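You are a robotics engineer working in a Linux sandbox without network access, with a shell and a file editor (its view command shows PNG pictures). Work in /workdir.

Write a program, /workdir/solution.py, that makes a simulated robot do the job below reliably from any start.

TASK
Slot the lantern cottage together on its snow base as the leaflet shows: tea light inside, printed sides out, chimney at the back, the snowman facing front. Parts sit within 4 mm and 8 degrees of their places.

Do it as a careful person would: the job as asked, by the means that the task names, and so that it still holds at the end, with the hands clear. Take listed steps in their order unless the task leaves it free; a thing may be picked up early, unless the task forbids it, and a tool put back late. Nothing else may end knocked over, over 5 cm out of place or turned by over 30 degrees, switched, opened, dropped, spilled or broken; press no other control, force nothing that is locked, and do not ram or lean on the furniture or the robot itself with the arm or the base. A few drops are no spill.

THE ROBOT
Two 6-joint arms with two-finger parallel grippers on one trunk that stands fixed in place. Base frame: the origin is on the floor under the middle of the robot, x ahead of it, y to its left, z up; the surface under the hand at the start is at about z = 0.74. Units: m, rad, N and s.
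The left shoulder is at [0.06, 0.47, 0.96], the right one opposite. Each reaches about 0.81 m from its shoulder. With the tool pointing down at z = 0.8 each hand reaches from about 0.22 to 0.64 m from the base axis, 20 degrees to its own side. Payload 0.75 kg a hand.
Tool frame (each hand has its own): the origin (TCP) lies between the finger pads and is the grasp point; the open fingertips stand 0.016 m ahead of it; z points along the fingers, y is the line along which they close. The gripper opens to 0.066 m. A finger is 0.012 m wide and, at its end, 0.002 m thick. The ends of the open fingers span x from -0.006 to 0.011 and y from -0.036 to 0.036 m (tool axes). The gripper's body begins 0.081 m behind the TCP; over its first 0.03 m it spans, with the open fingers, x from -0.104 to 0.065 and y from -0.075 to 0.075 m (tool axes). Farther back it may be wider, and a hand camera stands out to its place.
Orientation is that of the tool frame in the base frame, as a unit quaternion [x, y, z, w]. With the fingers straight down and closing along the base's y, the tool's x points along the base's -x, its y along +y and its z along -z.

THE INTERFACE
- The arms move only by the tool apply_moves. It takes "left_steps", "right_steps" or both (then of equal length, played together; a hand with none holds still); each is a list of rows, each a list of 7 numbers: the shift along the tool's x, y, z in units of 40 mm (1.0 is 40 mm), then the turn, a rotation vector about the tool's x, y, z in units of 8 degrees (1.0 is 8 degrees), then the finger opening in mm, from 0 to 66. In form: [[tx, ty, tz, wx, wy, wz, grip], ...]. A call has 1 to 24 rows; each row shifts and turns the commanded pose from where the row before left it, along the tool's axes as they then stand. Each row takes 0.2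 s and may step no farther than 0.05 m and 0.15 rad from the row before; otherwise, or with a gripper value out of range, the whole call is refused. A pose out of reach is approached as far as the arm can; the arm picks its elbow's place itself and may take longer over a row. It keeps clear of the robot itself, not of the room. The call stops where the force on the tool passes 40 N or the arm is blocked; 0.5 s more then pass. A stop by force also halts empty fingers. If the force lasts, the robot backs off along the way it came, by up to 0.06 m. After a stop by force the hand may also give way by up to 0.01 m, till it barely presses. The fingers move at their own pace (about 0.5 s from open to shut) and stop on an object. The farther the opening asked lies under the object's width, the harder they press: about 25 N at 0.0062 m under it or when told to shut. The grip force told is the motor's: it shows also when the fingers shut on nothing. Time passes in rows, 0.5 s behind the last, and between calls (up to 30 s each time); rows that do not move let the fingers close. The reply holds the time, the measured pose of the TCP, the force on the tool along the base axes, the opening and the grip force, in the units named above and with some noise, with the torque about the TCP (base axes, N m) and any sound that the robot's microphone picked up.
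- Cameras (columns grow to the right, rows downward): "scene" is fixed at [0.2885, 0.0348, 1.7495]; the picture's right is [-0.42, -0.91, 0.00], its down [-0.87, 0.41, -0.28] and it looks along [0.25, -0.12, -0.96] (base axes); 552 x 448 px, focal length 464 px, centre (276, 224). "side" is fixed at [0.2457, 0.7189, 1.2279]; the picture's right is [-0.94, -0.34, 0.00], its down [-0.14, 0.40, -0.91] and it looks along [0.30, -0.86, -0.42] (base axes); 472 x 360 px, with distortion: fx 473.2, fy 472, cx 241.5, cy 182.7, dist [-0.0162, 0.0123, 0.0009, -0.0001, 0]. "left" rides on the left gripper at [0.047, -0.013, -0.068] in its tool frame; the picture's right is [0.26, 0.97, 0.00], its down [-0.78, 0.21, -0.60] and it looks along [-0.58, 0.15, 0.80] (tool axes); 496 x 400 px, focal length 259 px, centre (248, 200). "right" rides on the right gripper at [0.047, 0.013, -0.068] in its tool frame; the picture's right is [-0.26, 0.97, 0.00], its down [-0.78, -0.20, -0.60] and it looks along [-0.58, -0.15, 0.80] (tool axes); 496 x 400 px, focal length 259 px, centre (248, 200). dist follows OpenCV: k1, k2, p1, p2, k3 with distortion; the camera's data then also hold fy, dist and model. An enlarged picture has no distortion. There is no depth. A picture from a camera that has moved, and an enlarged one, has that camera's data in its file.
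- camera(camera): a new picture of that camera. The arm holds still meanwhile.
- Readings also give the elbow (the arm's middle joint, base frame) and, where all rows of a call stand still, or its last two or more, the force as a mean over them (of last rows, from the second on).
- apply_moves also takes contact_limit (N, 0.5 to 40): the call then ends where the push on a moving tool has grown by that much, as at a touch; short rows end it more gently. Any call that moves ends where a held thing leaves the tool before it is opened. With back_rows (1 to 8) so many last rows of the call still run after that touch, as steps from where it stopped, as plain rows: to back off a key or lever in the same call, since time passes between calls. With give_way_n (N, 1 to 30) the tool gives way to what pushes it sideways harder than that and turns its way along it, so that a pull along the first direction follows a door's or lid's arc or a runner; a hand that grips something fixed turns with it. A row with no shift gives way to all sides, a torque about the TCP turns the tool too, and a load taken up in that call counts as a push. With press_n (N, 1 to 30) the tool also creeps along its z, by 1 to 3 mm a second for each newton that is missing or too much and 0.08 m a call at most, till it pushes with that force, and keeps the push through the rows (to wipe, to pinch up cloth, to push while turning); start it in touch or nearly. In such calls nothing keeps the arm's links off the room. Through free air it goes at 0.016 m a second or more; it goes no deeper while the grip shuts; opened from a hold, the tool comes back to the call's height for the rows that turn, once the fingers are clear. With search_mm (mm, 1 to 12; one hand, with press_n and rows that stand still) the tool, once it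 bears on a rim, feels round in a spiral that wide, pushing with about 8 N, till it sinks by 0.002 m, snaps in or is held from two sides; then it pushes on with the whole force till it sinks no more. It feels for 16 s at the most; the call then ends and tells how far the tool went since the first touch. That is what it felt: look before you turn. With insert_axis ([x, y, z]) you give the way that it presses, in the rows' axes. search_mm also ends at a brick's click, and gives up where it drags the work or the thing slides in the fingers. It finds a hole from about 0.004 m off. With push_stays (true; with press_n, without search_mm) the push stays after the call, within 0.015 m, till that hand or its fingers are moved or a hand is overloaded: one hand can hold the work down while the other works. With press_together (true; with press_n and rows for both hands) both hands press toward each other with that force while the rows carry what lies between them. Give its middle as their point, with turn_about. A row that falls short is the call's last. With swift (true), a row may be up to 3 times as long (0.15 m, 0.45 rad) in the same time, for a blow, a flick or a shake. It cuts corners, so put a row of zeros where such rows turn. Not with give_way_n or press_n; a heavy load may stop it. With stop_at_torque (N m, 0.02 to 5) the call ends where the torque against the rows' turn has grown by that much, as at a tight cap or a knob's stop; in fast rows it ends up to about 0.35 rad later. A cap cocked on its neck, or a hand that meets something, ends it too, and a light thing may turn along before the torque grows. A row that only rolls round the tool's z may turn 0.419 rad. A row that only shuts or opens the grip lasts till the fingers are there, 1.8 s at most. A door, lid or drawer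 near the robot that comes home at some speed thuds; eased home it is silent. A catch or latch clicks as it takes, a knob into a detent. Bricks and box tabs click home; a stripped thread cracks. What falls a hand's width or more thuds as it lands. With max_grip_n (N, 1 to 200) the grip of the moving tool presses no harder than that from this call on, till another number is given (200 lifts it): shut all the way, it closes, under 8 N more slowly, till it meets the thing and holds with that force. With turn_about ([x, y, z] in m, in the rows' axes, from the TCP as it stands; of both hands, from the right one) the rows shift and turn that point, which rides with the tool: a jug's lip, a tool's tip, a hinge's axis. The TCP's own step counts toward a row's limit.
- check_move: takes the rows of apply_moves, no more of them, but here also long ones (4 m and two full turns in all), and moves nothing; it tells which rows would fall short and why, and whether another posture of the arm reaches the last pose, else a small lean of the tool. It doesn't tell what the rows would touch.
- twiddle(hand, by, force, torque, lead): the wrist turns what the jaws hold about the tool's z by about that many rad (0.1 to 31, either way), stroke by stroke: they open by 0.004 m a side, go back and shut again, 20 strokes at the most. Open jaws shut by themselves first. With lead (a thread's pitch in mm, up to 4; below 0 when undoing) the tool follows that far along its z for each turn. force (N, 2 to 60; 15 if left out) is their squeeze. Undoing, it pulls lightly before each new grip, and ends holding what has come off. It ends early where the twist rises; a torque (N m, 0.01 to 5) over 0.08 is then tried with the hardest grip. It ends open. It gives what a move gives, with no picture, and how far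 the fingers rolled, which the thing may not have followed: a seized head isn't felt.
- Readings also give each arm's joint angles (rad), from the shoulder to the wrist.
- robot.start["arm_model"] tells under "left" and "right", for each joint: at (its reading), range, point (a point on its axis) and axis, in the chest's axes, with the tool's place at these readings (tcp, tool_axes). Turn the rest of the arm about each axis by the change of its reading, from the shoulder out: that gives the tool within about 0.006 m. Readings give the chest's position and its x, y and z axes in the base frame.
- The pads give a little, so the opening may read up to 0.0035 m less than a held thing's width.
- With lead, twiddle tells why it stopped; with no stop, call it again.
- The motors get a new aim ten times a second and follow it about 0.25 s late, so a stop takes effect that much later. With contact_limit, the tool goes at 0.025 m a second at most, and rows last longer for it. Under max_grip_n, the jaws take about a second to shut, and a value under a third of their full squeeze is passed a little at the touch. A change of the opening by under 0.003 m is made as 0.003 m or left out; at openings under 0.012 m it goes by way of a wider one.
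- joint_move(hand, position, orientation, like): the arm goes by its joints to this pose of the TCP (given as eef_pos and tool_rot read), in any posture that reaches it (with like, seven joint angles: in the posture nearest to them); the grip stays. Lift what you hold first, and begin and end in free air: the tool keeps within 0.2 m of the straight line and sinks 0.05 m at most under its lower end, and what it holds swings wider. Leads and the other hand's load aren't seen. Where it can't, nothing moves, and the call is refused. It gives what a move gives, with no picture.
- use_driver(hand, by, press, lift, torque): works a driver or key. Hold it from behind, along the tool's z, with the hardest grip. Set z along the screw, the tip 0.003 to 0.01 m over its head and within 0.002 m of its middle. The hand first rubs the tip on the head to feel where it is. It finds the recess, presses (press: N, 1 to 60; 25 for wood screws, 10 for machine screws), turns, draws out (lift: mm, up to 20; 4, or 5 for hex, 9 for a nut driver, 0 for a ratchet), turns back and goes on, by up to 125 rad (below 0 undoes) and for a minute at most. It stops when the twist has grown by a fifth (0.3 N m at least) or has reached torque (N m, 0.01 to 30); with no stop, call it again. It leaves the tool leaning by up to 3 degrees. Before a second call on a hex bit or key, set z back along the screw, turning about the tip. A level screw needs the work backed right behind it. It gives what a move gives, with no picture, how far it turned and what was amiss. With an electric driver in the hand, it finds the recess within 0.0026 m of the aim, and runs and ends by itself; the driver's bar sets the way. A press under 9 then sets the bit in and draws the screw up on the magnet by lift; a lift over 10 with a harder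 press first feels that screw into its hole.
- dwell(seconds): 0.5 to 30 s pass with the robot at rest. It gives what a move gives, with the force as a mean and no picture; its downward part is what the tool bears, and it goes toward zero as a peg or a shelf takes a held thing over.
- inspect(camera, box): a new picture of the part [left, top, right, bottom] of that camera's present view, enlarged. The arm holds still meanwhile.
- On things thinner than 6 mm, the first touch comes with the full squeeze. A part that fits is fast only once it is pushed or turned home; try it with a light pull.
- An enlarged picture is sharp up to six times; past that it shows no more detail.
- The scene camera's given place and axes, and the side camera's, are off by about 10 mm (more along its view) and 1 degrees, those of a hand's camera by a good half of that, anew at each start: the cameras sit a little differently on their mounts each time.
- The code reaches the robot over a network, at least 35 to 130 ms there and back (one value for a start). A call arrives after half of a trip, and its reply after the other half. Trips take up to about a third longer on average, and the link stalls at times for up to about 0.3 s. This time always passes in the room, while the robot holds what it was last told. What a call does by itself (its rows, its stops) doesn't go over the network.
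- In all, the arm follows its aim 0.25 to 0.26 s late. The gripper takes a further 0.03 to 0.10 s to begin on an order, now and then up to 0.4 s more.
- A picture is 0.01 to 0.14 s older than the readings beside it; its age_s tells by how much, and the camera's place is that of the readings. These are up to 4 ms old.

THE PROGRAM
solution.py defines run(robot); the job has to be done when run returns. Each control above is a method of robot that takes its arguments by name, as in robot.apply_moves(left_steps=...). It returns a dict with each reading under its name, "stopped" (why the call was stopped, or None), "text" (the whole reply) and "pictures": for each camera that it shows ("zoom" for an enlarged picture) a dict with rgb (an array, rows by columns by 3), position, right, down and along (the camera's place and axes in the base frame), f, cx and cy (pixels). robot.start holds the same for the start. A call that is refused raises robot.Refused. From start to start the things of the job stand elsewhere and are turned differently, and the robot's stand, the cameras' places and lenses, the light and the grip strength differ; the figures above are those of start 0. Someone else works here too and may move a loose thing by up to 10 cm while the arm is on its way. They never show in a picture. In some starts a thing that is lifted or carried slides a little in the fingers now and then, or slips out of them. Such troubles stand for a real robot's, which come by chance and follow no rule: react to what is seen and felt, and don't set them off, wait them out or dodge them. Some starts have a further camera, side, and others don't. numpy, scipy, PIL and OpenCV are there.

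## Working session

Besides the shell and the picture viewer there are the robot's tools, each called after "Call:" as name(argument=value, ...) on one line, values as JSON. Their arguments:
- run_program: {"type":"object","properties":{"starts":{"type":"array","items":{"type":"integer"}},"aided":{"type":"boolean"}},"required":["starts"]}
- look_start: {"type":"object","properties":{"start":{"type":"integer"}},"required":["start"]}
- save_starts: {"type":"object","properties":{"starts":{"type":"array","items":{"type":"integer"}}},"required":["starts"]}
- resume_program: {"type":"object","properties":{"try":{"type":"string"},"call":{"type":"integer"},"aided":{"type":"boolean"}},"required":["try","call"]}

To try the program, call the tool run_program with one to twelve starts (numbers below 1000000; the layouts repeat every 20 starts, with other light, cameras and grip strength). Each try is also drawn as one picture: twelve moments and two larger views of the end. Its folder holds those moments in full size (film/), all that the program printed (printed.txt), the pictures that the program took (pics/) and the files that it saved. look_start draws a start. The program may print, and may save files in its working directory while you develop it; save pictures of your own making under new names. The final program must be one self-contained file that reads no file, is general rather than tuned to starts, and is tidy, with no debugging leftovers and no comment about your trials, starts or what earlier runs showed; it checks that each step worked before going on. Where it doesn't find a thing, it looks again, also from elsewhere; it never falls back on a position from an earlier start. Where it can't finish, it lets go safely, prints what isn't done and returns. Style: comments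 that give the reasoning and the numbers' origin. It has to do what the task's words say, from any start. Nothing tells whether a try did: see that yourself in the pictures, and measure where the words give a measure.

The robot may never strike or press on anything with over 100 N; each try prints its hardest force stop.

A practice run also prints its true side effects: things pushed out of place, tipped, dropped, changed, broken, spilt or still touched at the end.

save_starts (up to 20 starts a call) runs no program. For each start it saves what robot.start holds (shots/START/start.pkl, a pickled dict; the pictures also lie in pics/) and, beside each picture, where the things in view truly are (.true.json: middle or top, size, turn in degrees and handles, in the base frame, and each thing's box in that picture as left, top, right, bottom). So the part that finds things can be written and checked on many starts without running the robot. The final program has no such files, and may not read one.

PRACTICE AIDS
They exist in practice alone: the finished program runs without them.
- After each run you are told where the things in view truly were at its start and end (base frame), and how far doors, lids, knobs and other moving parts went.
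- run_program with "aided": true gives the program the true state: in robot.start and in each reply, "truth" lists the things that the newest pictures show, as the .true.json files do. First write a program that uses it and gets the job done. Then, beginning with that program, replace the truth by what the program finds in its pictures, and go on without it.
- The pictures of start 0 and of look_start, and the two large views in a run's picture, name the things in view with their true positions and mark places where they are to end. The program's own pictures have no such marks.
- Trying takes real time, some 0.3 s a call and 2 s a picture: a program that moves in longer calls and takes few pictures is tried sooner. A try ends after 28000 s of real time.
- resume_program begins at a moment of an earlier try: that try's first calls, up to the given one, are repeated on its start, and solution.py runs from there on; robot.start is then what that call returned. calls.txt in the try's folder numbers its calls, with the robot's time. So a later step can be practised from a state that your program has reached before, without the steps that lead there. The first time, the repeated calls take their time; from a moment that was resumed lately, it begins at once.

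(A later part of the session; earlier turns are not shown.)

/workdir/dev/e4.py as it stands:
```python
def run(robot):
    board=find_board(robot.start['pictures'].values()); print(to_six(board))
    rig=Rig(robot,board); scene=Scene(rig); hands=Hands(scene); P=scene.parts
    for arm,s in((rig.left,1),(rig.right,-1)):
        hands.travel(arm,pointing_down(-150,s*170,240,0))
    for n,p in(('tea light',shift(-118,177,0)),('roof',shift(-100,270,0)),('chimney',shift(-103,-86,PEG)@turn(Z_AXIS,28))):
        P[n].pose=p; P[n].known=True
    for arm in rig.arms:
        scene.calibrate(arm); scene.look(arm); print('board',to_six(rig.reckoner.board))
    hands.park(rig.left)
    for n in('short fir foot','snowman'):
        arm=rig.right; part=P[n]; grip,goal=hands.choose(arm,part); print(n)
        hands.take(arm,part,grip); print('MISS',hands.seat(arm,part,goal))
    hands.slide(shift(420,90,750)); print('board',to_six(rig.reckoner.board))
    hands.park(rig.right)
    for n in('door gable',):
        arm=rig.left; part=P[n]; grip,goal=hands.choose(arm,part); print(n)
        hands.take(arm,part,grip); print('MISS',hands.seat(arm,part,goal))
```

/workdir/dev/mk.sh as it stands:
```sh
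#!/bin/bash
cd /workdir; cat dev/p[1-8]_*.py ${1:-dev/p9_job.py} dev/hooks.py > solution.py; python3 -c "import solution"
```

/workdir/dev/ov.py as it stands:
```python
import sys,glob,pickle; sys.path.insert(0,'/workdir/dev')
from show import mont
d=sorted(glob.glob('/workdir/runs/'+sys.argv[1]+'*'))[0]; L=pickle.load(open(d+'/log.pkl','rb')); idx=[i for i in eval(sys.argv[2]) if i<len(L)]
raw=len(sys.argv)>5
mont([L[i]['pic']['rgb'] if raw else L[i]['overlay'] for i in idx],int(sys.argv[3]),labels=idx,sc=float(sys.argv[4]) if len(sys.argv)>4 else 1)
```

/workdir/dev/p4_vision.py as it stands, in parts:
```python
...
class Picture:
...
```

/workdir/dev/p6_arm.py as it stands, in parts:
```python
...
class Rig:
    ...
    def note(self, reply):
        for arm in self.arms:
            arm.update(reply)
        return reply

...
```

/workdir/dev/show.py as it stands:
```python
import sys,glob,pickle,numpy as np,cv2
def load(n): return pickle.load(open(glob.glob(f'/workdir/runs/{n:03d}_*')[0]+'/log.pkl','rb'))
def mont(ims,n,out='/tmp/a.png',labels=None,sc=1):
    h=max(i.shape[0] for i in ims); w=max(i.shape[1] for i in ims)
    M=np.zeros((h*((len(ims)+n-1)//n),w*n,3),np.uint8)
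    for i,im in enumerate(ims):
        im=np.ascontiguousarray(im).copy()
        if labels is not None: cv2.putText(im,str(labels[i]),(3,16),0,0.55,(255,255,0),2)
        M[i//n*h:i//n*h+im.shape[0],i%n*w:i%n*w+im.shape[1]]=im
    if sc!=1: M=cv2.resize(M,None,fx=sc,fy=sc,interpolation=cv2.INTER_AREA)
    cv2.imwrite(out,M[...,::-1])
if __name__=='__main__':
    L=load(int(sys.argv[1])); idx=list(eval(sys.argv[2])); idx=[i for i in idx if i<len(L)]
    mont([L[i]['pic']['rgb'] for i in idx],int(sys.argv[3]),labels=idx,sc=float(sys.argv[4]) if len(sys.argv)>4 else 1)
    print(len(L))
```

```bash
cd /workdir && cat dev/p7_scene.py dev/p8_skills.py
```

```text
# ---------------------------------------------------------------------------------------------
# What is known of the scene, and how pictures keep it up to date.
# ---------------------------------------------------------------------------------------------

BOARD_Z = 750.0  # the table at 740 mm and the board's 10 mm; the fits refine it
FLAT = [1, 1, 0.05, 0.05, 0.05, 1]  # the freedom of a thing that lies on a level surface


def pointing_down(x, y, z, yaw):
    return shift(x, y, z) @ turn(Z_AXIS, yaw) @ turn(Y_AXIS, 180)


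def find_board(shots):
    """The board's rough pose in the base frame: the blue field with the white base in it."""
    pitch, corner = 5, np.array([-100.0, -900.0])
    grid = np.stack(np.meshgrid(np.arange(240), np.arange(360), indexing="ij"), -1) * pitch + corner
    ground = np.concatenate([grid, np.full((*grid.shape[:2], 1), BOARD_Z)], -1)
    votes = np.zeros(grid.shape[:2], np.float32)
    for data in shots:
        picture = Picture(data, Node(camera_pose(data)))
        points = apply(inverse(picture.camera.pose), ground)
        uv = picture.pixel(np.where(points[..., 2:] > 1, points, [1e3, 1e3, 1]))
        colours = sample(picture.smoothed(1.0), uv)
        told = picture.inside(uv) & (colours.max(-1) > 60)  # the black robot tells nothing
        wood = np.percentile(features(picture.smoothed(1.0))[..., 1], 90)  # the blue lies 0.65 under it
        votes += np.where(features(colours)[..., 1] < wood - 0.5, 1, -1) * told
    span = np.stack(np.meshgrid(*[np.arange(-90, 91) * pitch] * 2, indexing="ij"), -1)
    best = []
    for yaw in range(-30, 31, 3):
        own = span @ turn(Z_AXIS, yaw)[:2, :2]
        beyond = np.maximum(BOARD_LOW - own, own - BOARD_HIGH).max(-1)
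        blue = (beyond < 0) & (np.abs(own) > (75, 122)).any(-1)
        scores = cv2.filter2D(votes, -1, np.where(blue, 1, -0.6 * (beyond < 30)).astype(np.float32),
                              borderType=cv2.BORDER_CONSTANT)
        best.append((scores.max(), yaw, *grid.reshape(-1, 2)[scores.argmax()]))
    score, yaw, x, y = max(best)
    return shift(x, y, BOARD_Z) @ turn(Z_AXIS, yaw) if score > 1500 else None  # 6000 cells are blue


class Part(Node):
    """A part of the kit.

    goals: its poses on its support, any of which will do. gates: the heights over the goal at
    which it meets a slot or a rim on the way down. grips: the hand's poses in its own frame.
    """

    def __init__(self, name, shape, support, goals, gates, grips, opening):
        super().__init__(shape=shape, name=name)
        self.support, self.goals, self.gates, self.grips, self.opening = support, goals, gates, grips, opening
        self.known = self.placed = False


def make_parts(base):
    parts = {}

    def add(name, *more):
        parts[name] = Part(name, *more)
        return parts[name]

    def plate(name, support, goals, gates, depth):
        shape = plate_shape(name)
        height = shape.edges()[..., 2].max() - depth + FINGERTIP
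        part = add(name, shape, support, goals, gates, [pointing_down(0, 0, height, yaw) for yaw in (90, -90)], 28)
        part.pose, part.known = shift(*RACKS[name][:2], RACK_TOP if name in SLOTS else 3), True

    def slotted(name, depth):
        x, y, yaw = SLOTS[name]
        plate(name, base, [shift(x, y, BASE_TOP) @ turn(Z_AXIS, yaw)], [TAB], depth)

    # They are listed in the leaflet's order.
    add("tea light", tea_light_shape(), base, [shift(RING_X, 0, BASE_TOP) @ turn(Z_AXIS, a) for a in range(0, 360, 45)],
        [4.5], [pointing_down(0, 0, 7 + FINGERTIP, a) for a in range(0, 360, 15)], 58)
    for name, depth in (("door gable", 30), ("back gable", 30), ("right wall", 22), ("left wall", 22)):
        slotted(name, depth)
    roof = add("roof", roof_shape(), base, [shift(RING_X, 0, BASE_TOP + 54)], [4],
               [pointing_down(1, 0, 48 + FINGERTIP, a) for a in (0, 180)], 24)
    add("chimney", chimney_shape(), roof, [shift(SOCKET_X, 0, SOCKET_TOP) @ turn(Z_AXIS, a) for a in range(0, 360, 90)],
        [PEG], [pointing_down(0, 0, 4 + FINGERTIP, a) for a in range(0, 360, 90)], 40)
    for name in ("tall fir foot", "short fir foot"):
        slotted(name, 24)
    for size in ("tall", "short"):
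        outline = OUTLINES[size + " fir foot"]
        plate(size + " fir top", parts[size + " fir foot"], [turn(Z_AXIS, a) for a in (90, -90)],
              [outline[-3][1], outline[-1][1]], 32)
    slotted("snowman", 26)
    slotted("fence", 20)
    return parts


class Scene:
    def __init__(self, rig):
        self.rig, self.robot, self.reckoner = rig, rig.robot, rig.reckoner
        self.board, self.base = Node(shape=board_shape()), Node(shape=base_shape())
        self.parts = make_parts(self.base)

    def things(self):
        return [self.board, self.base] + [part for part in self.parts.values() if part.known]

    def bodies(self, viewer=None):
        hands = [node for arm in self.rig.arms for node in arm.tips + arm.roots + [arm.wrist] * (arm is not viewer)]
        return self.things() + hands

    def snap(self, arm, point=None, zoom=1):
        """A picture of a hand's camera, enlarged around a point of the board's frame if one is given."""
        if point is None:
            reply = self.rig.note(self.robot.camera(camera=arm.side))
            return Picture(reply["pictures"][arm.side], arm.camera)
        view = Picture(self.robot.start["pictures"][arm.side], arm.camera)
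        half = view.size / (2 * zoom)
        middle = np.clip(view.project(point), half, view.size - half)
        box = [int(round(v)) for v in (*(middle - half), *(middle + half))]
        return Picture(self.robot.inspect(camera=arm.side, box=box)["pictures"]["zoom"], arm.camera)

    def calibrate(self, arm):
        """Finds how the camera sits relative to the fingers, from their edges at three openings."""
        spread = np.diag(np.square([5, 5, 5, 0.7, 0.7, 0.7]))
        for tip in arm.tips:
            tip.sharp = True
        for opening, zoom, reaches in ((66, 1, (28, 16, 8, 4, 3)), (36, 2.2, (14, 7, 4)), (12, 2.6, (12, 6, 4))):
            arm.set_grip(opening)
            picture = self.snap(arm, None if zoom == 1 else arm.hand.pose[:3, 3], zoom)
            bodies = [Node(body.world(), None, body.shape, sharp=False) for body in self.things()]
            fit = Fit([picture], bodies + arm.tips + arm.roots, {arm.camera: spread}, reaches)
            spread = fit.spread(arm.camera)
        for tip in arm.tips:
            tip.sharp = False
        arm.set_grip(66)
        return fit.support()[0] > 0.5

    def register(self, arm, picture, parts=None):
        """Fits the hand, the base and some parts (with their sigmas) to a picture. None if it fails."""
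        expectation = self.reckoner.expect(arm)
        free = {arm.hand: expectation[2], self.base: np.multiply(FLAT, [0.4, 0.4, 1, 1, 1, 0.15]), **(parts or {})}
        prior, mount = {node: node.pose.copy() for node in free}, arm.camera.pose.copy()
        bodies = self.bodies(arm)
        fixed = [body for body in self.things() if not body.rides_on(arm.hand) and body not in (parts or {})]
        sigmas = np.sqrt(np.diag(expectation[2]))
        doubt = 2.5 * picture.f * (sigmas[:2].max() / arm.camera.world()[2, 3] + sigmas[3:].max() * DEG)  # px
        near = int(6 + picture.f / 130)
        for search in (doubt, 2 * doubt + 2 * near):
            if search > 1.3 * near:
                roll = 2 * sigmas[5] + 1
                picture.aim_camera(bodies, int(min(search, 110)), np.linspace(-roll, roll, 2 * int(roll / 2) + 1)
                                   if roll > 2 else (0,))
                arm.hand.pose, arm.camera.pose = arm.camera.world() @ inverse(mount), mount.copy()
            rounds = (2 * near,) * int(search > 4 * near) + (near, near // 2 + 1, 3)
            fit = Fit([picture], bodies, free, rounds, prior)
            share, hits = fit.support(fixed)
            if share > 0.62 and hits > 20:
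                change = to_six(inverse(prior[arm.hand]) @ arm.hand.pose)
                self.reckoner.learn(arm, expectation, change, fit.spread(arm.hand))
                return fit
            for node, pose in prior.items():
                node.pose = pose.copy()
        return None

    def look(self, arm, parts=None, point=None, zoom=1):
        for _ in range(2):
            fit = self.register(arm, self.snap(arm, point, zoom), parts)
            if fit:
                return fit
            self.reckoner.doubt_board(3, 0.5)
        raise Trouble("the board isn't seen where it should be")

    def obstacles(self, ignore=()):
        """A search tree of the surfaces that stand up from the board."""
        points = np.concatenate([apply(body.world(), body.shape.points()) for body in self.things()
                                 if body not in ignore])
        return cKDTree(points[points[:, 2] > 1])

    def hull(self, arm, opening, held=()):
        """Points on the gripper and on what it holds, in its own frame."""
        points = [arm.wrist.shape.points(10)] + [apply(part.pose, part.shape.points()) for part in held]
        for sign, tip, root in zip((1, -1), arm.tips, arm.roots):
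            points += [node.shape.points() + (0, sign * opening / 2, 0) for node in (tip, root)]
        return np.concatenate(points)


def room(tree, pose, points, enough=25):
    """How far the points of a body in this pose keep from the obstacles, up to enough."""
    return min(tree.query(apply(pose, points), distance_upper_bound=enough)[0].min(), enough)


# ---------------------------------------------------------------------------------------------
# Handling the parts.
# ---------------------------------------------------------------------------------------------

MARGIN = 17.0  # kept from everything on the way: the readings' errors and the arm's lag
HOVER = 3.0  # over a slot's mouth for the last look


class Hands:
    def __init__(self, scene):
        self.scene, self.rig = scene, scene.rig

    def held(self, arm):
        return [part for part in self.scene.parts.values() if part.parent is arm.hand]

    def travel(self, arm, goal):
        """Rises as far as the things on the way demand, swings over, and comes down to the goal."""
        held, reckoner = self.held(arm), self.rig.reckoner
        tree = self.scene.obstacles(held)
        hull = self.scene.hull(arm, max(arm.opening, arm.grip), held)
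        here = arm.hand.pose
        for height in min(here[2, 3], goal[2, 3]) + np.arange(0, 260, 10):
            ends = [shift(z=max(height - pose[2, 3], 0)) @ pose for pose in (here, goal)]
            start = arm.joints if height <= here[2, 3] else reckoner.joints_for(arm, ends[0], arm.joints)
            end = arm.posture(ends[1])
            if start is None or end is None:
                continue
            poses = (reckoner.hand_at(arm, start + (end - start) * s) for s in np.linspace(0, 1, 31))
            if all(apply(pose, hull)[:, 2].min() > BASE_TOP + MARGIN and room(tree, pose, hull) > MARGIN
                   for pose in poses):
                path = arm.line(ends[0]) if height > here[2, 3] else [arm.joints]
                path += arm.swing(path[-1], end)[1:]
                if height > goal[2, 3]:
                    path += arm.line(goal, start=path[-1])[1:]
                return arm.follow(path)
        raise Trouble(f"there is no clear way for the {arm.side} arm")

    def park(self, arm):
        """Out to its own side, where it hides nothing and the other arm has room."""
        spot = pointing_down(330, arm.link.shoulder[1] * 0.9, BOARD_Z + 250, 0)
        self.travel(arm, inverse(self.rig.reckoner.board) @ spot)

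    def choose(self, arm, part):
        """The grip and the goal that the arm reaches with the most room around the gripper."""
        tree, hull = self.scene.obstacles([part]), self.scene.hull(arm, part.opening)
        options = []
        for grip in part.grips:
            at = part.world() @ grip
            first = arm.posture(shift(z=45) @ at)
            if first is None:
                continue
            for goal in part.goals:
                to = part.support.world() @ goal @ grip
                last = arm.posture(shift(z=max(part.gates) + 20) @ to)
                if last is not None:
                    space = min(room(tree, at, hull), 14) + room(tree, to, arm.wrist.shape.points())
                    options.append((space - 0.02 * max(abs(first[5]), abs(last[5])), len(options), grip, goal))
        if not options:
            raise Trouble(f"the {arm.side} arm can't bring the {part.name} to its place")
        return max(options)[2:]

    def take(self, arm, part, grip):
        scene = self.scene
        arm.grip = part.opening
        self.travel(arm, part.world() @ grip @ shift(z=-45))
        fit = scene.look(arm, {part: [0.5, 0.5, 0.3, 0.3, 1.5, 0.5]})
        arm.follow(arm.line(part.world() @ grip, 10))
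        if np.abs(gap_between(arm.hand.pose, part.world() @ grip)[:2]).max() > 1.5:
            arm.settle(np.zeros(3), (part.world() @ grip)[:3, 3], 1.2, 3)
        arm.set_grip(0)
        part.attach(arm.hand)
        # The pads square it up and centre it; it keeps what they leave free.
        off = to_six(part.pose @ grip)
        part.pose = to_pose(off * [1, 0, 1, 0, 1, 0]) @ inverse(grip)
        arm.follow(arm.line(shift(z=30) @ arm.hand.pose, 6))
        self.check_hold(arm, part)

    def in_hand_spread(self, part, scale=1.0):
        """A held part may slide and turn between the pads, but hardly across them."""
        carry = adjoint(inverse(part.pose))
        return carry @ np.diag(np.square(np.multiply([1.5, 0.3, 1.5, 0.4, 1.5, 0.5], scale))) @ carry.T

    def check_hold(self, arm, part, point=None, zoom=1):
        fit = self.scene.look(arm, {part: self.in_hand_spread(part)}, point, zoom)
        return fit

    def seat(self, arm, part, goal):
        """Lowers the held part through its gates until it sits."""
        def target(height):
            return shift(z=height) @ part.support.world() @ goal

        def miss():
            return gap_between(part.world(), target(0))

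        top = part.gates[0]
        aside = target(0)[:3, 0] * (-12 if "wall" in part.name else 0)
        self.travel(arm, shift(*aside) @ target(top + 14) @ inverse(part.pose))
        self.check_hold(arm, part)
        if aside.any():
            arm.follow(arm.line(shift(*aside) @ target(top + 5) @ inverse(part.pose), 5))
        arm.follow(arm.line(target(top + HOVER + 2) @ inverse(part.pose), 4))
        for gate in part.gates:
            for attempt in range(6):
                tip = apply(target(0), [0, 0, 0])
                self.check_hold(arm, part, tip + gate * Z_AXIS * (gate > TAB), 2.8)
                point = apply(part.pose, [0, 0, -min(gate, TAB)])
                low = part.world()[2, 3] - apply(arm.hand.pose, point)[2]
                arm.settle(point, target(gate + HOVER - low)[:3, 3], 0.55)
                for _ in range(3):
                    arm.sink(point, np.clip(-miss()[2] - gate + 4, 2.5, 8), 0.5 * miss()[:2])
                    if -miss()[2] < gate - 2.3:
                        break
                else:
                    arm.follow(arm.line(shift(z=HOVER) @ arm.hand.pose, 3), learn=False)
                    continue
                break
            else:
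                raise Trouble(f"the {part.name} doesn't go in")
            if gate != part.gates[-1]:
                arm.sink(point, -miss()[2] - part.gates[-1] - HOVER, 0.5 * miss()[:2])
        arm.sink(point, -miss()[2] + 2.5)
        for _ in range(2):
            if -miss()[2] > 0.8:
                arm.sink(point, 3)
        arm.relax()
        arm.set_grip(part.opening)
        part.attach(None)
        arm.follow(arm.line(shift(z=50) @ arm.hand.pose, 12))
        self.scene.look(arm, {part: [1, 1, 1, 1.5, 1.5, 1.5]})
        part.placed = True
        return miss()

    def rack_grip(self, arm, move):
        """Where this hand holds the board while it slides: at one of the racks, clear of the parts."""
        options, hull = [], self.scene.hull(arm, 30)
        for name, (x, y, width) in RACKS.items():
            if y * arm.link.shoulder[1] < 0:
                continue
            tree = self.scene.obstacles([self.scene.board, self.scene.parts[name]])
            own = self.scene.obstacles([self.scene.board])
            for yaw, lean in ((a, b) for a in (90, -90) for b in (0, 12, 24)):
                tips = shift(x, y + np.sign(y) * width / 4 * (lean > 0), 4) @ turn(X_AXIS, -lean * np.sign(y))
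                grip = tips @ pointing_down(0, 0, FINGERTIP, yaw)
                postures = [arm.posture(place @ grip @ shift(z=-back)) for place in (np.eye(4), move) for back in (0, 75)]
                if all(joints is not None for joints in postures):
                    space = min(room(tree, grip, hull), room(own, grip, arm.wrist.shape.points()), 18)
                    # Racks far apart steer best, and near the board's middle line they twist it least.
                    liking = abs(y) / 40 - abs(x + 20) / 50 - lean / 8 - abs(postures[0][5]) / 100
                    options.append((space + liking, len(options), grip))
        if not options:
            raise Trouble(f"the {arm.side} hand reaches no rack to slide the board by")
        return max(options)[2]

    def slide(self, goal):
        """Slides the board to a pose in the base frame, with a rack in each hand."""
        reckoner, arms = self.rig.reckoner, self.rig.arms
        grips = {arm: self.rack_grip(arm, inverse(reckoner.board) @ goal) for arm in arms}
        for arm, grip in grips.items():
            arm.grip = 32
            self.travel(arm, grip @ shift(z=-75))
            self.scene.look(arm)
            arm.follow(arm.line(grip @ shift(z=-12), 14))
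            arm.follow(arm.line(grip, 4))
        for arm in arms:
            arm.grip = 0
        self.rig.play({arm: arm.rows_to([arm.aim] * 3) for arm in arms})
        holds = {arm: arm.hand.pose.copy() for arm in arms}

        def moved():
            """How the board has moved, as the fingertips tell."""
            (a, b), (c, d) = ([apply(pose, [0, 0, FINGERTIP - 5]) for pose in poses]
                              for poses in (holds.values(), [arm.hand.pose for arm in arms]))
            rot = turn(Z_AXIS, wrap(heading(d - c) - heading(b - a)))
            return shift(*((c + d) / 2 - apply(rot, (a + b) / 2))[:2]) @ rot

        whole = gap_between(np.eye(4), inverse(reckoner.board) @ goal) * [1, 1, 0, 0, 0, 1]
        legs = int(np.linalg.norm(whole[:2]) / 70) + 1
        leads = {arm: arm.sag.copy() for arm in arms}
        paths = {arm: [arm.joints] for arm in arms}
        for leg in range(legs + 2):
            for arm in arms:
                shares = np.linspace(min(leg / legs, 1), min((leg + 1) / legs, 1), 9 if leg < legs else 4)[1:]
                path = paths[arm] = paths[arm][-1:]
                for share in shares:
                    path.append(reckoner.joints_for(arm, to_pose(whole * share) @ holds[arm], path[-1]))
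            rows = {}
            for arm in arms:
                before = arm.lag()
                rows[arm] = arm.rows_to([arm.link.forward(joints + before + (leads[arm] - before) * min(k / 3, 1))[0]
                                         for k, joints in enumerate(paths[arm]) if k])
            self.rig.play(rows)
            for arm in arms:
                leads[arm] = arm.sag + np.clip(leads[arm] - arm.sag + 0.6 * (paths[arm][-1] - arm.joints), -6, 6)
            print("leg", leg, to_six(moved()), whole, *[x for arm in arms for x in (paths[arm][-1] - arm.joints, arm.force)])
            if leg >= legs - 1 and np.abs(to_six(moved()) - whole).max() < 6:
                break
        for arm in arms:
            arm.relax()
        reckoner.board = reckoner.board @ moved()
        reckoner.doubt_board(4, 0.7)
        for arm in arms:
            arm.grip = 32
        self.rig.play({arm: arm.rows_to([arm.aim] * 3) for arm in arms})
        for arm in arms:
            arm.follow(arm.line(arm.hand.pose @ shift(z=-75), 14))
            self.scene.look(arm)
```

```bash
cd /workdir && python3 - <<'E'
import re
s=open('dev/p7_scene.py').read()
s=s.replace('''            reply = self.rig.note(self.robot.camera(camera=arm.side))
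            return Picture(reply["pictures"][arm.side], arm.camera)
''','''            return Picture(self.robot.camera(camera=arm.side)["pictures"][arm.side], arm.camera)
''')
open('dev/p7_scene.py','w').write(s)
E
bash dev/mk.sh dev/e4.py; cat shots/1/pics/*scene.true.json | head -c 3500
```

```text
{"time_s": 0.0, "things": [{"name": "back gable", "centre": [0.5, 0.245, 0.807], "size": [0.084, 0.003, 0.105], "yaw": -90.0, "tilt": 0, "foot_top_z": [0.754, 0.859], "box": [84, 267, 121, 298]}, {"name": "door gable", "centre": [0.5, 0.14, 0.807], "size": [0.084, 0.003, 0.105], "yaw": -90.0, "tilt": 0, "foot_top_z": [0.754, 0.859], "box": [121, 241, 142, 263]}, {"name": "side wall", "centre": [0.42, 0.245, 0.788], "size": [0.058, 0.003, 0.069], "yaw": -90.0, "tilt": 0, "foot_top_z": [0.754, 0.823], "box": [116, 298, 143, 320]}, {"name": "side wall", "centre": [0.42, 0.15, 0.788], "size": [0.058, 0.003, 0.069], "yaw": -90.0, "tilt": 0, "foot_top_z": [0.754, 0.823]}, {"name": "tall fir foot", "centre": [0.5, -0.225, 0.786], "size": [0.054, 0.003, 0.064], "yaw": -90.0, "tilt": 0, "foot_top_z": [0.754, 0.818], "box": [248, 121, 265, 141]}, {"name": "tall fir top", "centre": [0.5, -0.32, 0.801], "size": [0.054, 0.003, 0.097], "yaw": -90.0, "tilt": 0, "foot_top_z": [0.753, 0.85], "box": [277, 87, 294, 112]}, {"name": "short fir foot", "centre": [0.42, -0.225, 0.78], "size": [0.046, 0.003, 0.052], "yaw": -90.0, "tilt": 0, "foot_top_z": [0.754, 0.806], "box": [275, 147, 290, 164]}, {"name": "short fir top", "centre": [0.42, -0.32, 0.791], "size": [0.046, 0.003, 0.077], "yaw": -90.0, "tilt": 0, "foot_top_z": [0.753, 0.83], "box": [304, 117, 318, 134]}, {"name": "picket fence", "centre": [0.33, -0.23, 0.774], "size": [0.064, 0.003, 0.04], "yaw": -90.0, "tilt": 0, "foot_top_z": [0.754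, 0.794], "box": [303, 168, 324, 192]}, {"name": "snowman", "centre": [0.33, -0.32, 0.783], "size": [0.03, 0.003, 0.058], "yaw": -90.0, "tilt": 0, "foot_top_z": [0.754, 0.812], "box": [336, 145, 346, 157]}, {"name": "battery tea light", "centre": [0.302, 0.137, 0.767], "size": [0.036, 0.036, 0.034], "yaw": -130.0, "tilt": 0, "foot_top_z": [0.75, 0.784], "box": [202, 302, 216, 319]}, {"name": "snowy roof", "centre": [0.32, 0.23, 0.78], "size": [0.1, 0.08, 0.06], "yaw": -90.0, "tilt": 0, "foot_top_z": [0.75, 0.81], "box": [142, 318, 163, 351]}, {"name": "chimney", "centre": [0.317, -0.126, 0.764], "size": [0.016, 0.016, 0.029], "yaw": 28.0, "tilt": 0, "foot_top_z": [0.75, 0.779], "box": [281, 213, 290, 223]}, {"name": "snow base", "centre": [0.42, -0.04, 0.759], "size": [0.244, 0.15, 0.018], "yaw": -90.0, "tilt": 0, "foot_top_z": [0.75, 0.768], "box": [166, 154, 287, 273]}, {"name": "blue project board", "centre": [0.4, -0.04, 0.751], "size": [0.68, 0.28, 0.023], "yaw": -90.0, "tilt": 0, "foot_top_z": [0.74, 0.763], "box": [78, 76, 379, 363]}, {"name": "leaflet", "centre": [0.697, -0.025, 0.873], "size": [0.42, 0.193, 0.265], "yaw": -84.0, "tilt": 0, "foot_top_z": [0.74, 1.005], "box": [7, 0, 223, 236]}]}
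```

Call:
run_program(starts=[1])

```text
start 1: the program ran to its end; ended at 149 s after 100 calls; force stops 0; side effects: none; picture: runs/020_start1/film.png
truly, at the start (base frame, m): back gable middle [0.5, 0.245, 0.807], turned -90.0 degrees; door gable middle [0.5, 0.14, 0.807], turned -90.0 degrees; side wall middle [0.42, 0.245, 0.788], turned -90.0 degrees; side wall middle [0.42, 0.15, 0.788], turned -90.0 degrees; tall fir foot middle [0.5, -0.225, 0.786], turned -90.0 degrees; tall fir top middle [0.5, -0.32, 0.801], turned -90.0 degrees; short fir foot middle [0.42, -0.225, 0.78], turned -90.0 degrees; short fir top middle [0.42, -0.32, 0.791], turned -90.0 degrees; picket fence middle [0.33, -0.23, 0.774], turned -90.0 degrees; snowman middle [0.33, -0.32, 0.783], turned -90.0 degrees; battery tea light middle [0.302, 0.137, 0.767], turned -130.0 degrees; snowy roof middle [0.32, 0.23, 0.78], turned -90.0 degrees; chimney middle [0.317, -0.126, 0.764], turned 28.0 degrees; snow base middle [0.42, -0.04, 0.759], turned -90.0 degrees; blue project board middle [0.4, -0.04, 0.751], turned -90.0 degrees; leaflet middle [0.697, -0.025, 0.873], turned -84.0 degrees
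truly, at the end (base frame, m): back gable middle [0.497, 0.372, 0.807], turned -90.0 degrees; door gable middle [0.412, 0.087, 0.809], turned -90.0 degrees; side wall middle [0.417, 0.372, 0.788], turned -90.0 degrees; side wall middle [0.417, 0.277, 0.788], turned -90.0 degrees; tall fir foot middle [0.499, -0.098, 0.786], turned -90.0 degrees; tall fir top middle [0.499, -0.193, 0.801], turned -90.0 degrees; short fir foot middle [0.434, -0.001, 0.782], turned -90.0 degrees; short fir top middle [0.419, -0.193, 0.791], turned -90.0 degrees; picket fence middle [0.329, -0.104, 0.774], turned -90.0 degrees; snowman middle [0.367, 0.032, 0.785], turned -90.0 degrees; battery tea light middle [0.3, 0.263, 0.767], turned -130.0 degrees; snowy roof middle [0.318, 0.356, 0.78], turned -90.0 degrees; chimney middle [0.316, 0.0, 0.764], turned 29.0 degrees; snow base middle [0.418, 0.087, 0.759], turned -90.0 degrees; blue project board middle [0.398, 0.087, 0.751], turned -90.0 degrees; leaflet middle [0.697, -0.025, 0.873], turned -84.0 degrees
ue miss [ 0.4 -0.3  0.1]
  sink c51 6.9 -> [-51.7 -54.5  12.5] F [-1.7 -1.4  4.8]
  sink c52 2.5 -> [-51.4 -54.9   7.8] F [-1.6 -1.7  2.9]
  sink c53 5.3 -> [-51.  -54.9   6.7] F [-1.9 -3.4 11.1]
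  sink c54 3.0 -> [-50.7 -54.6   6.5] F [ -8.6 -10.9  14.4]
  sink c55 3.0 -> [-50.6 -54.5   6.4] F [-5.9 -7.7 17.6]
  set_grip c57 r 28 -> 28.1
  #11 c59 r z1.0 ok 0.89/367 dh [ 0.   0.1  0.1 -0.   0.   0. ] snowman 0.00/0 [0. 0. 0. 0. 0. 0.]
MISS [-0.8  0.2 -0.6 -0.1  0.1  0. ]
  travel c61 l to [ -0.  331.   87.1] err [-4.2 -2.  -4.8 -0.2  1.1 -0.2]
  #12 c62 l z1.0 ok 0.74/263 dh [4.2 1.1 0.2 0.7 1.1 0.3]
  travel c65 r to [ -90. -280.   95.] err [ 1.   2.5  5.3  0.9 -0.9  0.1]
  #13 c66 r z1.0 ok 0.85/387 dh [ 0.  -0.2  0.2  0.   0.1 -0. ]
leg 0 [-0.7 57.   0.   0.   0.  -0. ] [ -3.6 131.8  -0.   -0.   -0.    0.4] [-1.2 -0.5  0.8 -0.5  0.2 -0.5] [ 7.  -5.1 -4.6] [ 0.9  0.3 -0.7  0.7 -0.2 -0.2] [-5.8 -9.4  0. ]
leg 1 [ -2.9 127.    0.    0.    0.    0.4] [ -3.6 131.8  -0.   -0.   -0.    0.4] [-0.6 -0.2  0.1 -0.8  0.1  0.3] [ 7.4 -3.2 -3.9] [ 0.4  0.2 -0.4  0.3 -0.1  0. ] [ -5.3 -10.7   1.8]
  #14 c76 l z1.0 ok 0.73/249 dh [ 0.3 -1.8 -0.3 -0.1  0.1 -0.1]
  #15 c78 r z1.0 ok 0.87/386 dh [ 0.1  0.4 -0.5  0.   0.  -0. ]
board [422.   84.9 750.6   0.1   0.   -0.1]
  travel c79 r to [ -90.9 -507.8  250. ] err [-0.8  1.9  2.7  1.  -0.7 -0.1]
door gable
  travel c80 l to [ 80. 180. 140.] err [ 1.9  1.2  0.8  0.1 -0.6  0.3]
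  #16 c81 l z1.0 ok 0.88/197 dh [ 1.1 -0.  -0.7  0.1  0.1 -0. ] door gable 0.80/32 [ 0.2  0.1  0.  -0.   0.  -0.2]
  settle c83 True miss [-0.1  0.4  0.7]
  set_grip c84 l 0 -> 2.0
  #17 c86 l z1.0 ok 0.88/171 dh [ 0.   0.2 -0.2  0.1 -0.   0. ] door gable 0.65/31 [ 0.6 -0.2 -0.4 -0.1 -0.4  0. ]
  travel c87 l to [ -6.2  -0.3 118.1] err [ 3.1 -0.7  3.5 -0.2 -0.6  0.2]
  #18 c88 l z1.0 ok 0.91/236 dh [-0.2  0.3  0.6  0.2 -0.   0.1] door gable 0.81/38 [ 0.3 -0.1 -0.  -0.4 -0.2  0.2]
  #19 c90 l z2.8 ok 0.85/181 dh [-0.4  0.1  0.6  0.  -0.  -0.1] door gable 0.72/77 [ 0.6 -2.2  0.2 -1.2 -0.3 -0. ]
  settle c93 True miss [-0. -0.  1.]
  sink c94 6.0 -> [-4.8 -0.9 12.8] F [-1.3  1.9  2.9]
  sink c95 2.7 -> [-5.  -1.5 11.3] F [-1.4  0.7  3.7]
  sink c96 8.7 -> [-4.6 -1.1  5.4] F [-6.8  6.3  6.1]
  set_grip c98 l 28 -> 28.1
  #20 c100 l z1.0 ok 0.92/327 dh [ 0.3 -0.  -0.6  0.1 -0.1 -0. ] door gable 0.81/30 [-0.6  0.4  0.1 -0.2 -0.  -0. ]
MISS [-0.2  0.4 -0.4  0.7  0.1  0. ]
real 354 cpu 11 calls 100 pics 21
.
.
.
.
.
.
.
.
.
.
.
.
.
.
.
.
.
.
.
.
.
.
.
.
.
```

```bash
cd /workdir && grep -v '^\.$' runs/020_*/printed.txt | head -70; tail -5 runs/020_*/calls.txt
```

```text
[450. -30. 750.   0.   0.   0.]
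  travel c1 l to [-150.  170.  240.] err [ 0.7 -0.8  3.8 -0.3 -0.4  0.1]
  travel c2 r to [-150. -170.  240.] err [ 0.6  0.2  3.9  0.3 -0.5 -0.3]
  set_grip c3 l 66 -> 66.0
  set_grip c5 l 36 -> 36.0
  set_grip c7 l 12 -> 11.9
  set_grip c9 l 66 -> 66.0
  calibrate c9 False (0.05714285714285714, 4) [ 41.5 -15.6 -70.3 -31.  -24.   71.7]
  #0 c10 l z1.0 ok 0.92/356 dh [-26.5   4.3   0.5  -0.2  -2.9   3.1]
board [437.7 -30.  751.7  -0.    0.    1.6]
  set_grip c11 r 66 -> 66.0
  set_grip c13 r 36 -> 36.0
  set_grip c15 r 12 -> 11.9
  set_grip c17 r 66 -> 65.7
  calibrate c17 False (0.05405405405405406, 4) [ 46.6   7.3 -68.9 -25.6 -33.4 100.9]
  #1 c18 r z1.0 ok 0.83/323 dh [-20.    4.1  -0.8   1.1   0.   -4.4]
board [426.8 -38.5 750.8   0.1  -0.   -0.5]
  travel c19 l to [-101.1  461.   248.6] err [-2.4 -0.3  0.4 -1.  -0.8 -0.2]
short fir foot
  travel c20 r to [  -0. -185.   93.] err [ 0.1 -1.1 -2.1 -0.1  0.3 -0.1]
  #2 c21 r z1.0 ok 0.82/346 dh [ 3.8 -4.2 -1.7 -1.1 -0.3  0.1] short fir foot 0.81/26 [-0. -0.  0. -0.  0.  0.]
  set_grip c23 r 0 -> 2.6
  #3 c25 r z1.0 ok 0.80/189 dh [ 0.2 -0.3 -0.1  0.  -0.  -0. ] short fir foot 0.87/26 [-0.   0.3  0.   0.1  0.  -0.1]
  travel c26 r to [ 15.3 -87.8  72.5] err [ 0.5  0.   0.5 -0.1 -0.2 -0.2]
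  #4 c27 r z1.0 ok 0.80/130 dh [-0.  -0.8 -0.5  0.2 -0.   0. ] short fir foot 0.84/26 [ 0.  -0.   0.  -0.1 -0.  -0.1]
  #5 c29 r z2.8 ok 1.00/32 dh [-0.1 -0.   0.   0.  -0.  -0. ] short fir foot 0.76/59 [ 0.  -0.2  0.1  0.  -0.1 -0.1]
  settle c30 True miss [ 0.2 -0.2 -0.5]
  sink c31 7.5 -> [ 14.3 -88.6   8.6] F [-3.4 -5.   2.8]
  sink c32 6.0 -> [ 15.1 -87.7   6.3] F [-1.  -1.1  7.8]
  sink c33 3.0 -> [ 15.2 -87.5   6.2] F [-5.4 -5.6 11.1]
  sink c34 3.0 -> [ 15.4 -87.7   6. ] F [-6.7 -6.1 15. ]
  set_grip c36 r 28 -> 27.7
  #6 c38 r z1.0 ok 0.78/313 dh [ 0.1 -0.2  0.3 -0.1 -0.  -0. ] short fir foot 1.00/23 [-0.1 -0.2 -0.1  0.2 -0.5 -0.1]
MISS [ 0.3  0.9 -1.3  0.2  0.1  0.2]
snowman
  travel c39 r to [ -90. -280.   97.] err [ 0.9  2.8  5.1  0.5 -0.7  0. ]
  #7 c40 r z1.0 ok 0.87/366 dh [ 0.5  0.7  0.9 -0.3  0.1  0. ] snowman 0.88/22 [-0.1  0.1  0.  -0.   0.2  0.1]
  set_grip c42 r 0 -> 2.0
  #8 c44 r z1.0 ok 0.88/207 dh [-0.1  0.  -0.3  0.  -0.  -0. ] snowman 0.73/16 [ 0.  -0.6 -0.  -0.2  0.  -0. ]
  travel c45 r to [-52.1 -54.4  75.9] err [-0.1 -1.9 -3.7 -1.   0.1 -0.1]
  #9 c46 r z1.0 ok 0.95/283 dh [ 0.3 -1.5 -1.4 -0.1 -0.2 -0.1] snowman 0.86/6 [-0.   0.2  0.   0.  -0.  -0. ]
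  #10 c48 r z2.8 ok 0.96/67 dh [-0.1  0.   0.5 -0.   0.   0.1] snowman 1.00/20 [ 0.  -0.3  0.2 -0.  -0.  -0.1]
  settle c50 True miss [ 0.4 -0.3  0.1]
  sink c51 6.9 -> [-51.7 -54.5  12.5] F [-1.7 -1.4  4.8]
  sink c52 2.5 -> [-51.4 -54.9   7.8] F [-1.6 -1.7  2.9]
  sink c53 5.3 -> [-51.  -54.9   6.7] F [-1.9 -3.4 11.1]
  sink c54 3.0 -> [-50.7 -54.6   6.5] F [ -8.6 -10.9  14.4]
  sink c55 3.0 -> [-50.6 -54.5   6.4] F [-5.9 -7.7 17.6]
  set_grip c57 r 28 -> 28.1
  #11 c59 r z1.0 ok 0.89/367 dh [ 0.   0.1  0.1 -0.   0.   0. ] snowman 0.00/0 [0. 0. 0. 0. 0. 0.]
MISS [-0.8  0.2 -0.6 -0.1  0.1  0. ]
  travel c61 l to [ -0.  331.   87.1] err [-4.2 -2.  -4.8 -0.2  1.1 -0.2]
  #12 c62 l z1.0 ok 0.74/263 dh [4.2 1.1 0.2 0.7 1.1 0.3]
  travel c65 r to [ -90. -280.   95.] err [ 1.   2.5  5.3  0.9 -0.9  0.1]
  #13 c66 r z1.0 ok 0.85/387 dh [ 0.  -0.2  0.2  0.   0.1 -0. ]
leg 0 [-0.7 57.   0.   0.   0.  -0. ] [ -3.6 131.8  -0.   -0.   -0.    0.4] [-1.2 -0.5  0.8 -0.5  0.2 -0.5] [ 7.  -5.1 -4.6] [ 0.9  0.3 -0.7  0.7 -0.2 -0.2] [-5.8 -9.4  0. ]
leg 1 [ -2.9 127.    0.    0.    0.    0.4] [ -3.6 131.8  -0.   -0.   -0.    0.4] [-0.6 -0.2  0.1 -0.8  0.1  0.3] [ 7.4 -3.2 -3.9] [ 0.4  0.2 -0.4  0.3 -0.1  0. ] [ -5.3 -10.7   1.8]
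  #14 c76 l z1.0 ok 0.73/249 dh [ 0.3 -1.8 -0.3 -0.1  0.1 -0.1]
  #15 c78 r z1.0 ok 0.87/386 dh [ 0.1  0.4 -0.5  0.   0.  -0. ]
board [422.   84.9 750.6   0.1   0.   -0.1]
  travel c79 r to [ -90.9 -507.8  250. ] err [-0.8  1.9  2.7  1.  -0.7 -0.1]
door gable
  travel c80 l to [ 80. 180. 140.] err [ 1.9  1.2  0.8  0.1 -0.6  0.3]
  #16 c81 l z1.0 ok 0.88/197 dh [ 1.1 -0.  -0.7  0.1  0.1 -0. ] door gable 0.80/32 [ 0.2  0.1  0.  -0.   0.  -0.2]
  settle c83 True miss [-0.1  0.4  0.7]
  set_grip c84 l 0 -> 2.0
  #17 c86 l z1.0 ok 0.88/171 dh [ 0.   0.2 -0.2  0.1 -0.   0. ] door gable 0.65/31 [ 0.6 -0.2 -0.4 -0.1 -0.4  0. ]
  travel c87 l to [ -6.2  -0.3 118.1] err [ 3.1 -0.7  3.5 -0.2 -0.6  0.2]
  #18 c88 l z1.0 ok 0.91/236 dh [-0.2  0.3  0.6  0.2 -0.   0.1] door gable 0.81/38 [ 0.3 -0.1 -0.  -0.4 -0.2  0.2]
  #19 c90 l z2.8 ok 0.85/181 dh [-0.4  0.1  0.6  0.  -0.  -0.1] door gable 0.72/77 [ 0.6 -2.2  0.2 -1.2 -0.3 -0. ]
96 144.4 s apply_moves
97 145.4 s apply_moves
98 146.6 s apply_moves
99 148.8 s apply_moves
100 148.8 s camera
```

View /workdir/runs/020_start1/film.png

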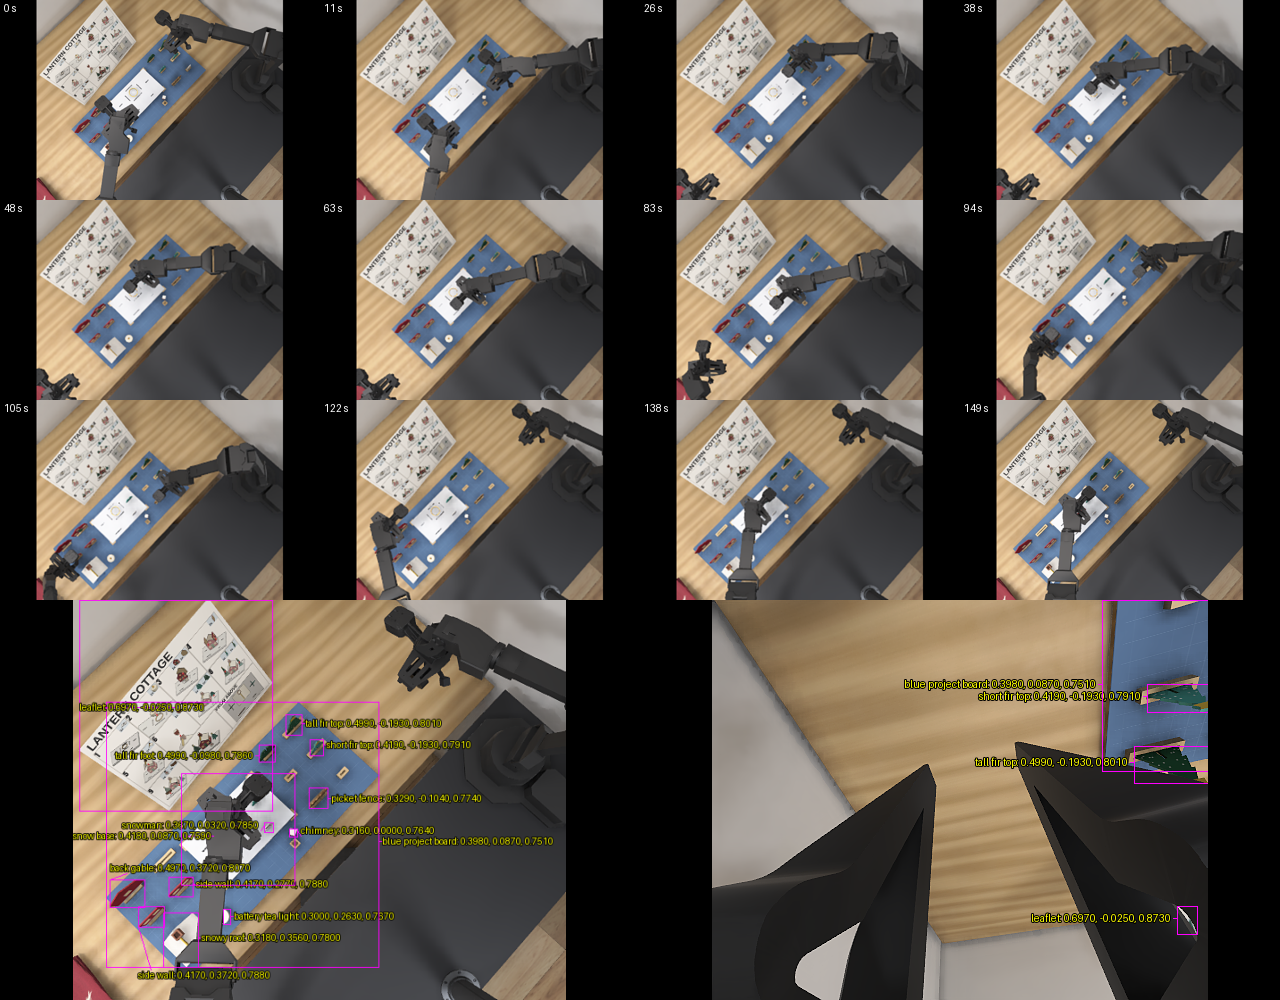

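```bash
cd /workdir && python3 dev/ov.py 020 "[0,3,5,10,11,17,18,19,20]" 3 1; ls runs/020_start1/pics | head -30
```

```text
000_left.json
000_left.png
000_right.json
000_right.png
000_scene.json
000_scene.png
000_side.json
000_side.png
005_left.json
005_left.png
007_zoom.json
007_zoom.png
009_zoom.json
009_zoom.png
012_left.json
012_left.png
014_right.json
014_right.png
016_zoom.json
016_zoom.png
018_zoom.json
018_zoom.png
021_right.json
021_right.png
025_right.json
025_right.png
030_right.json
030_right.png
032_right.json
032_right.png
```

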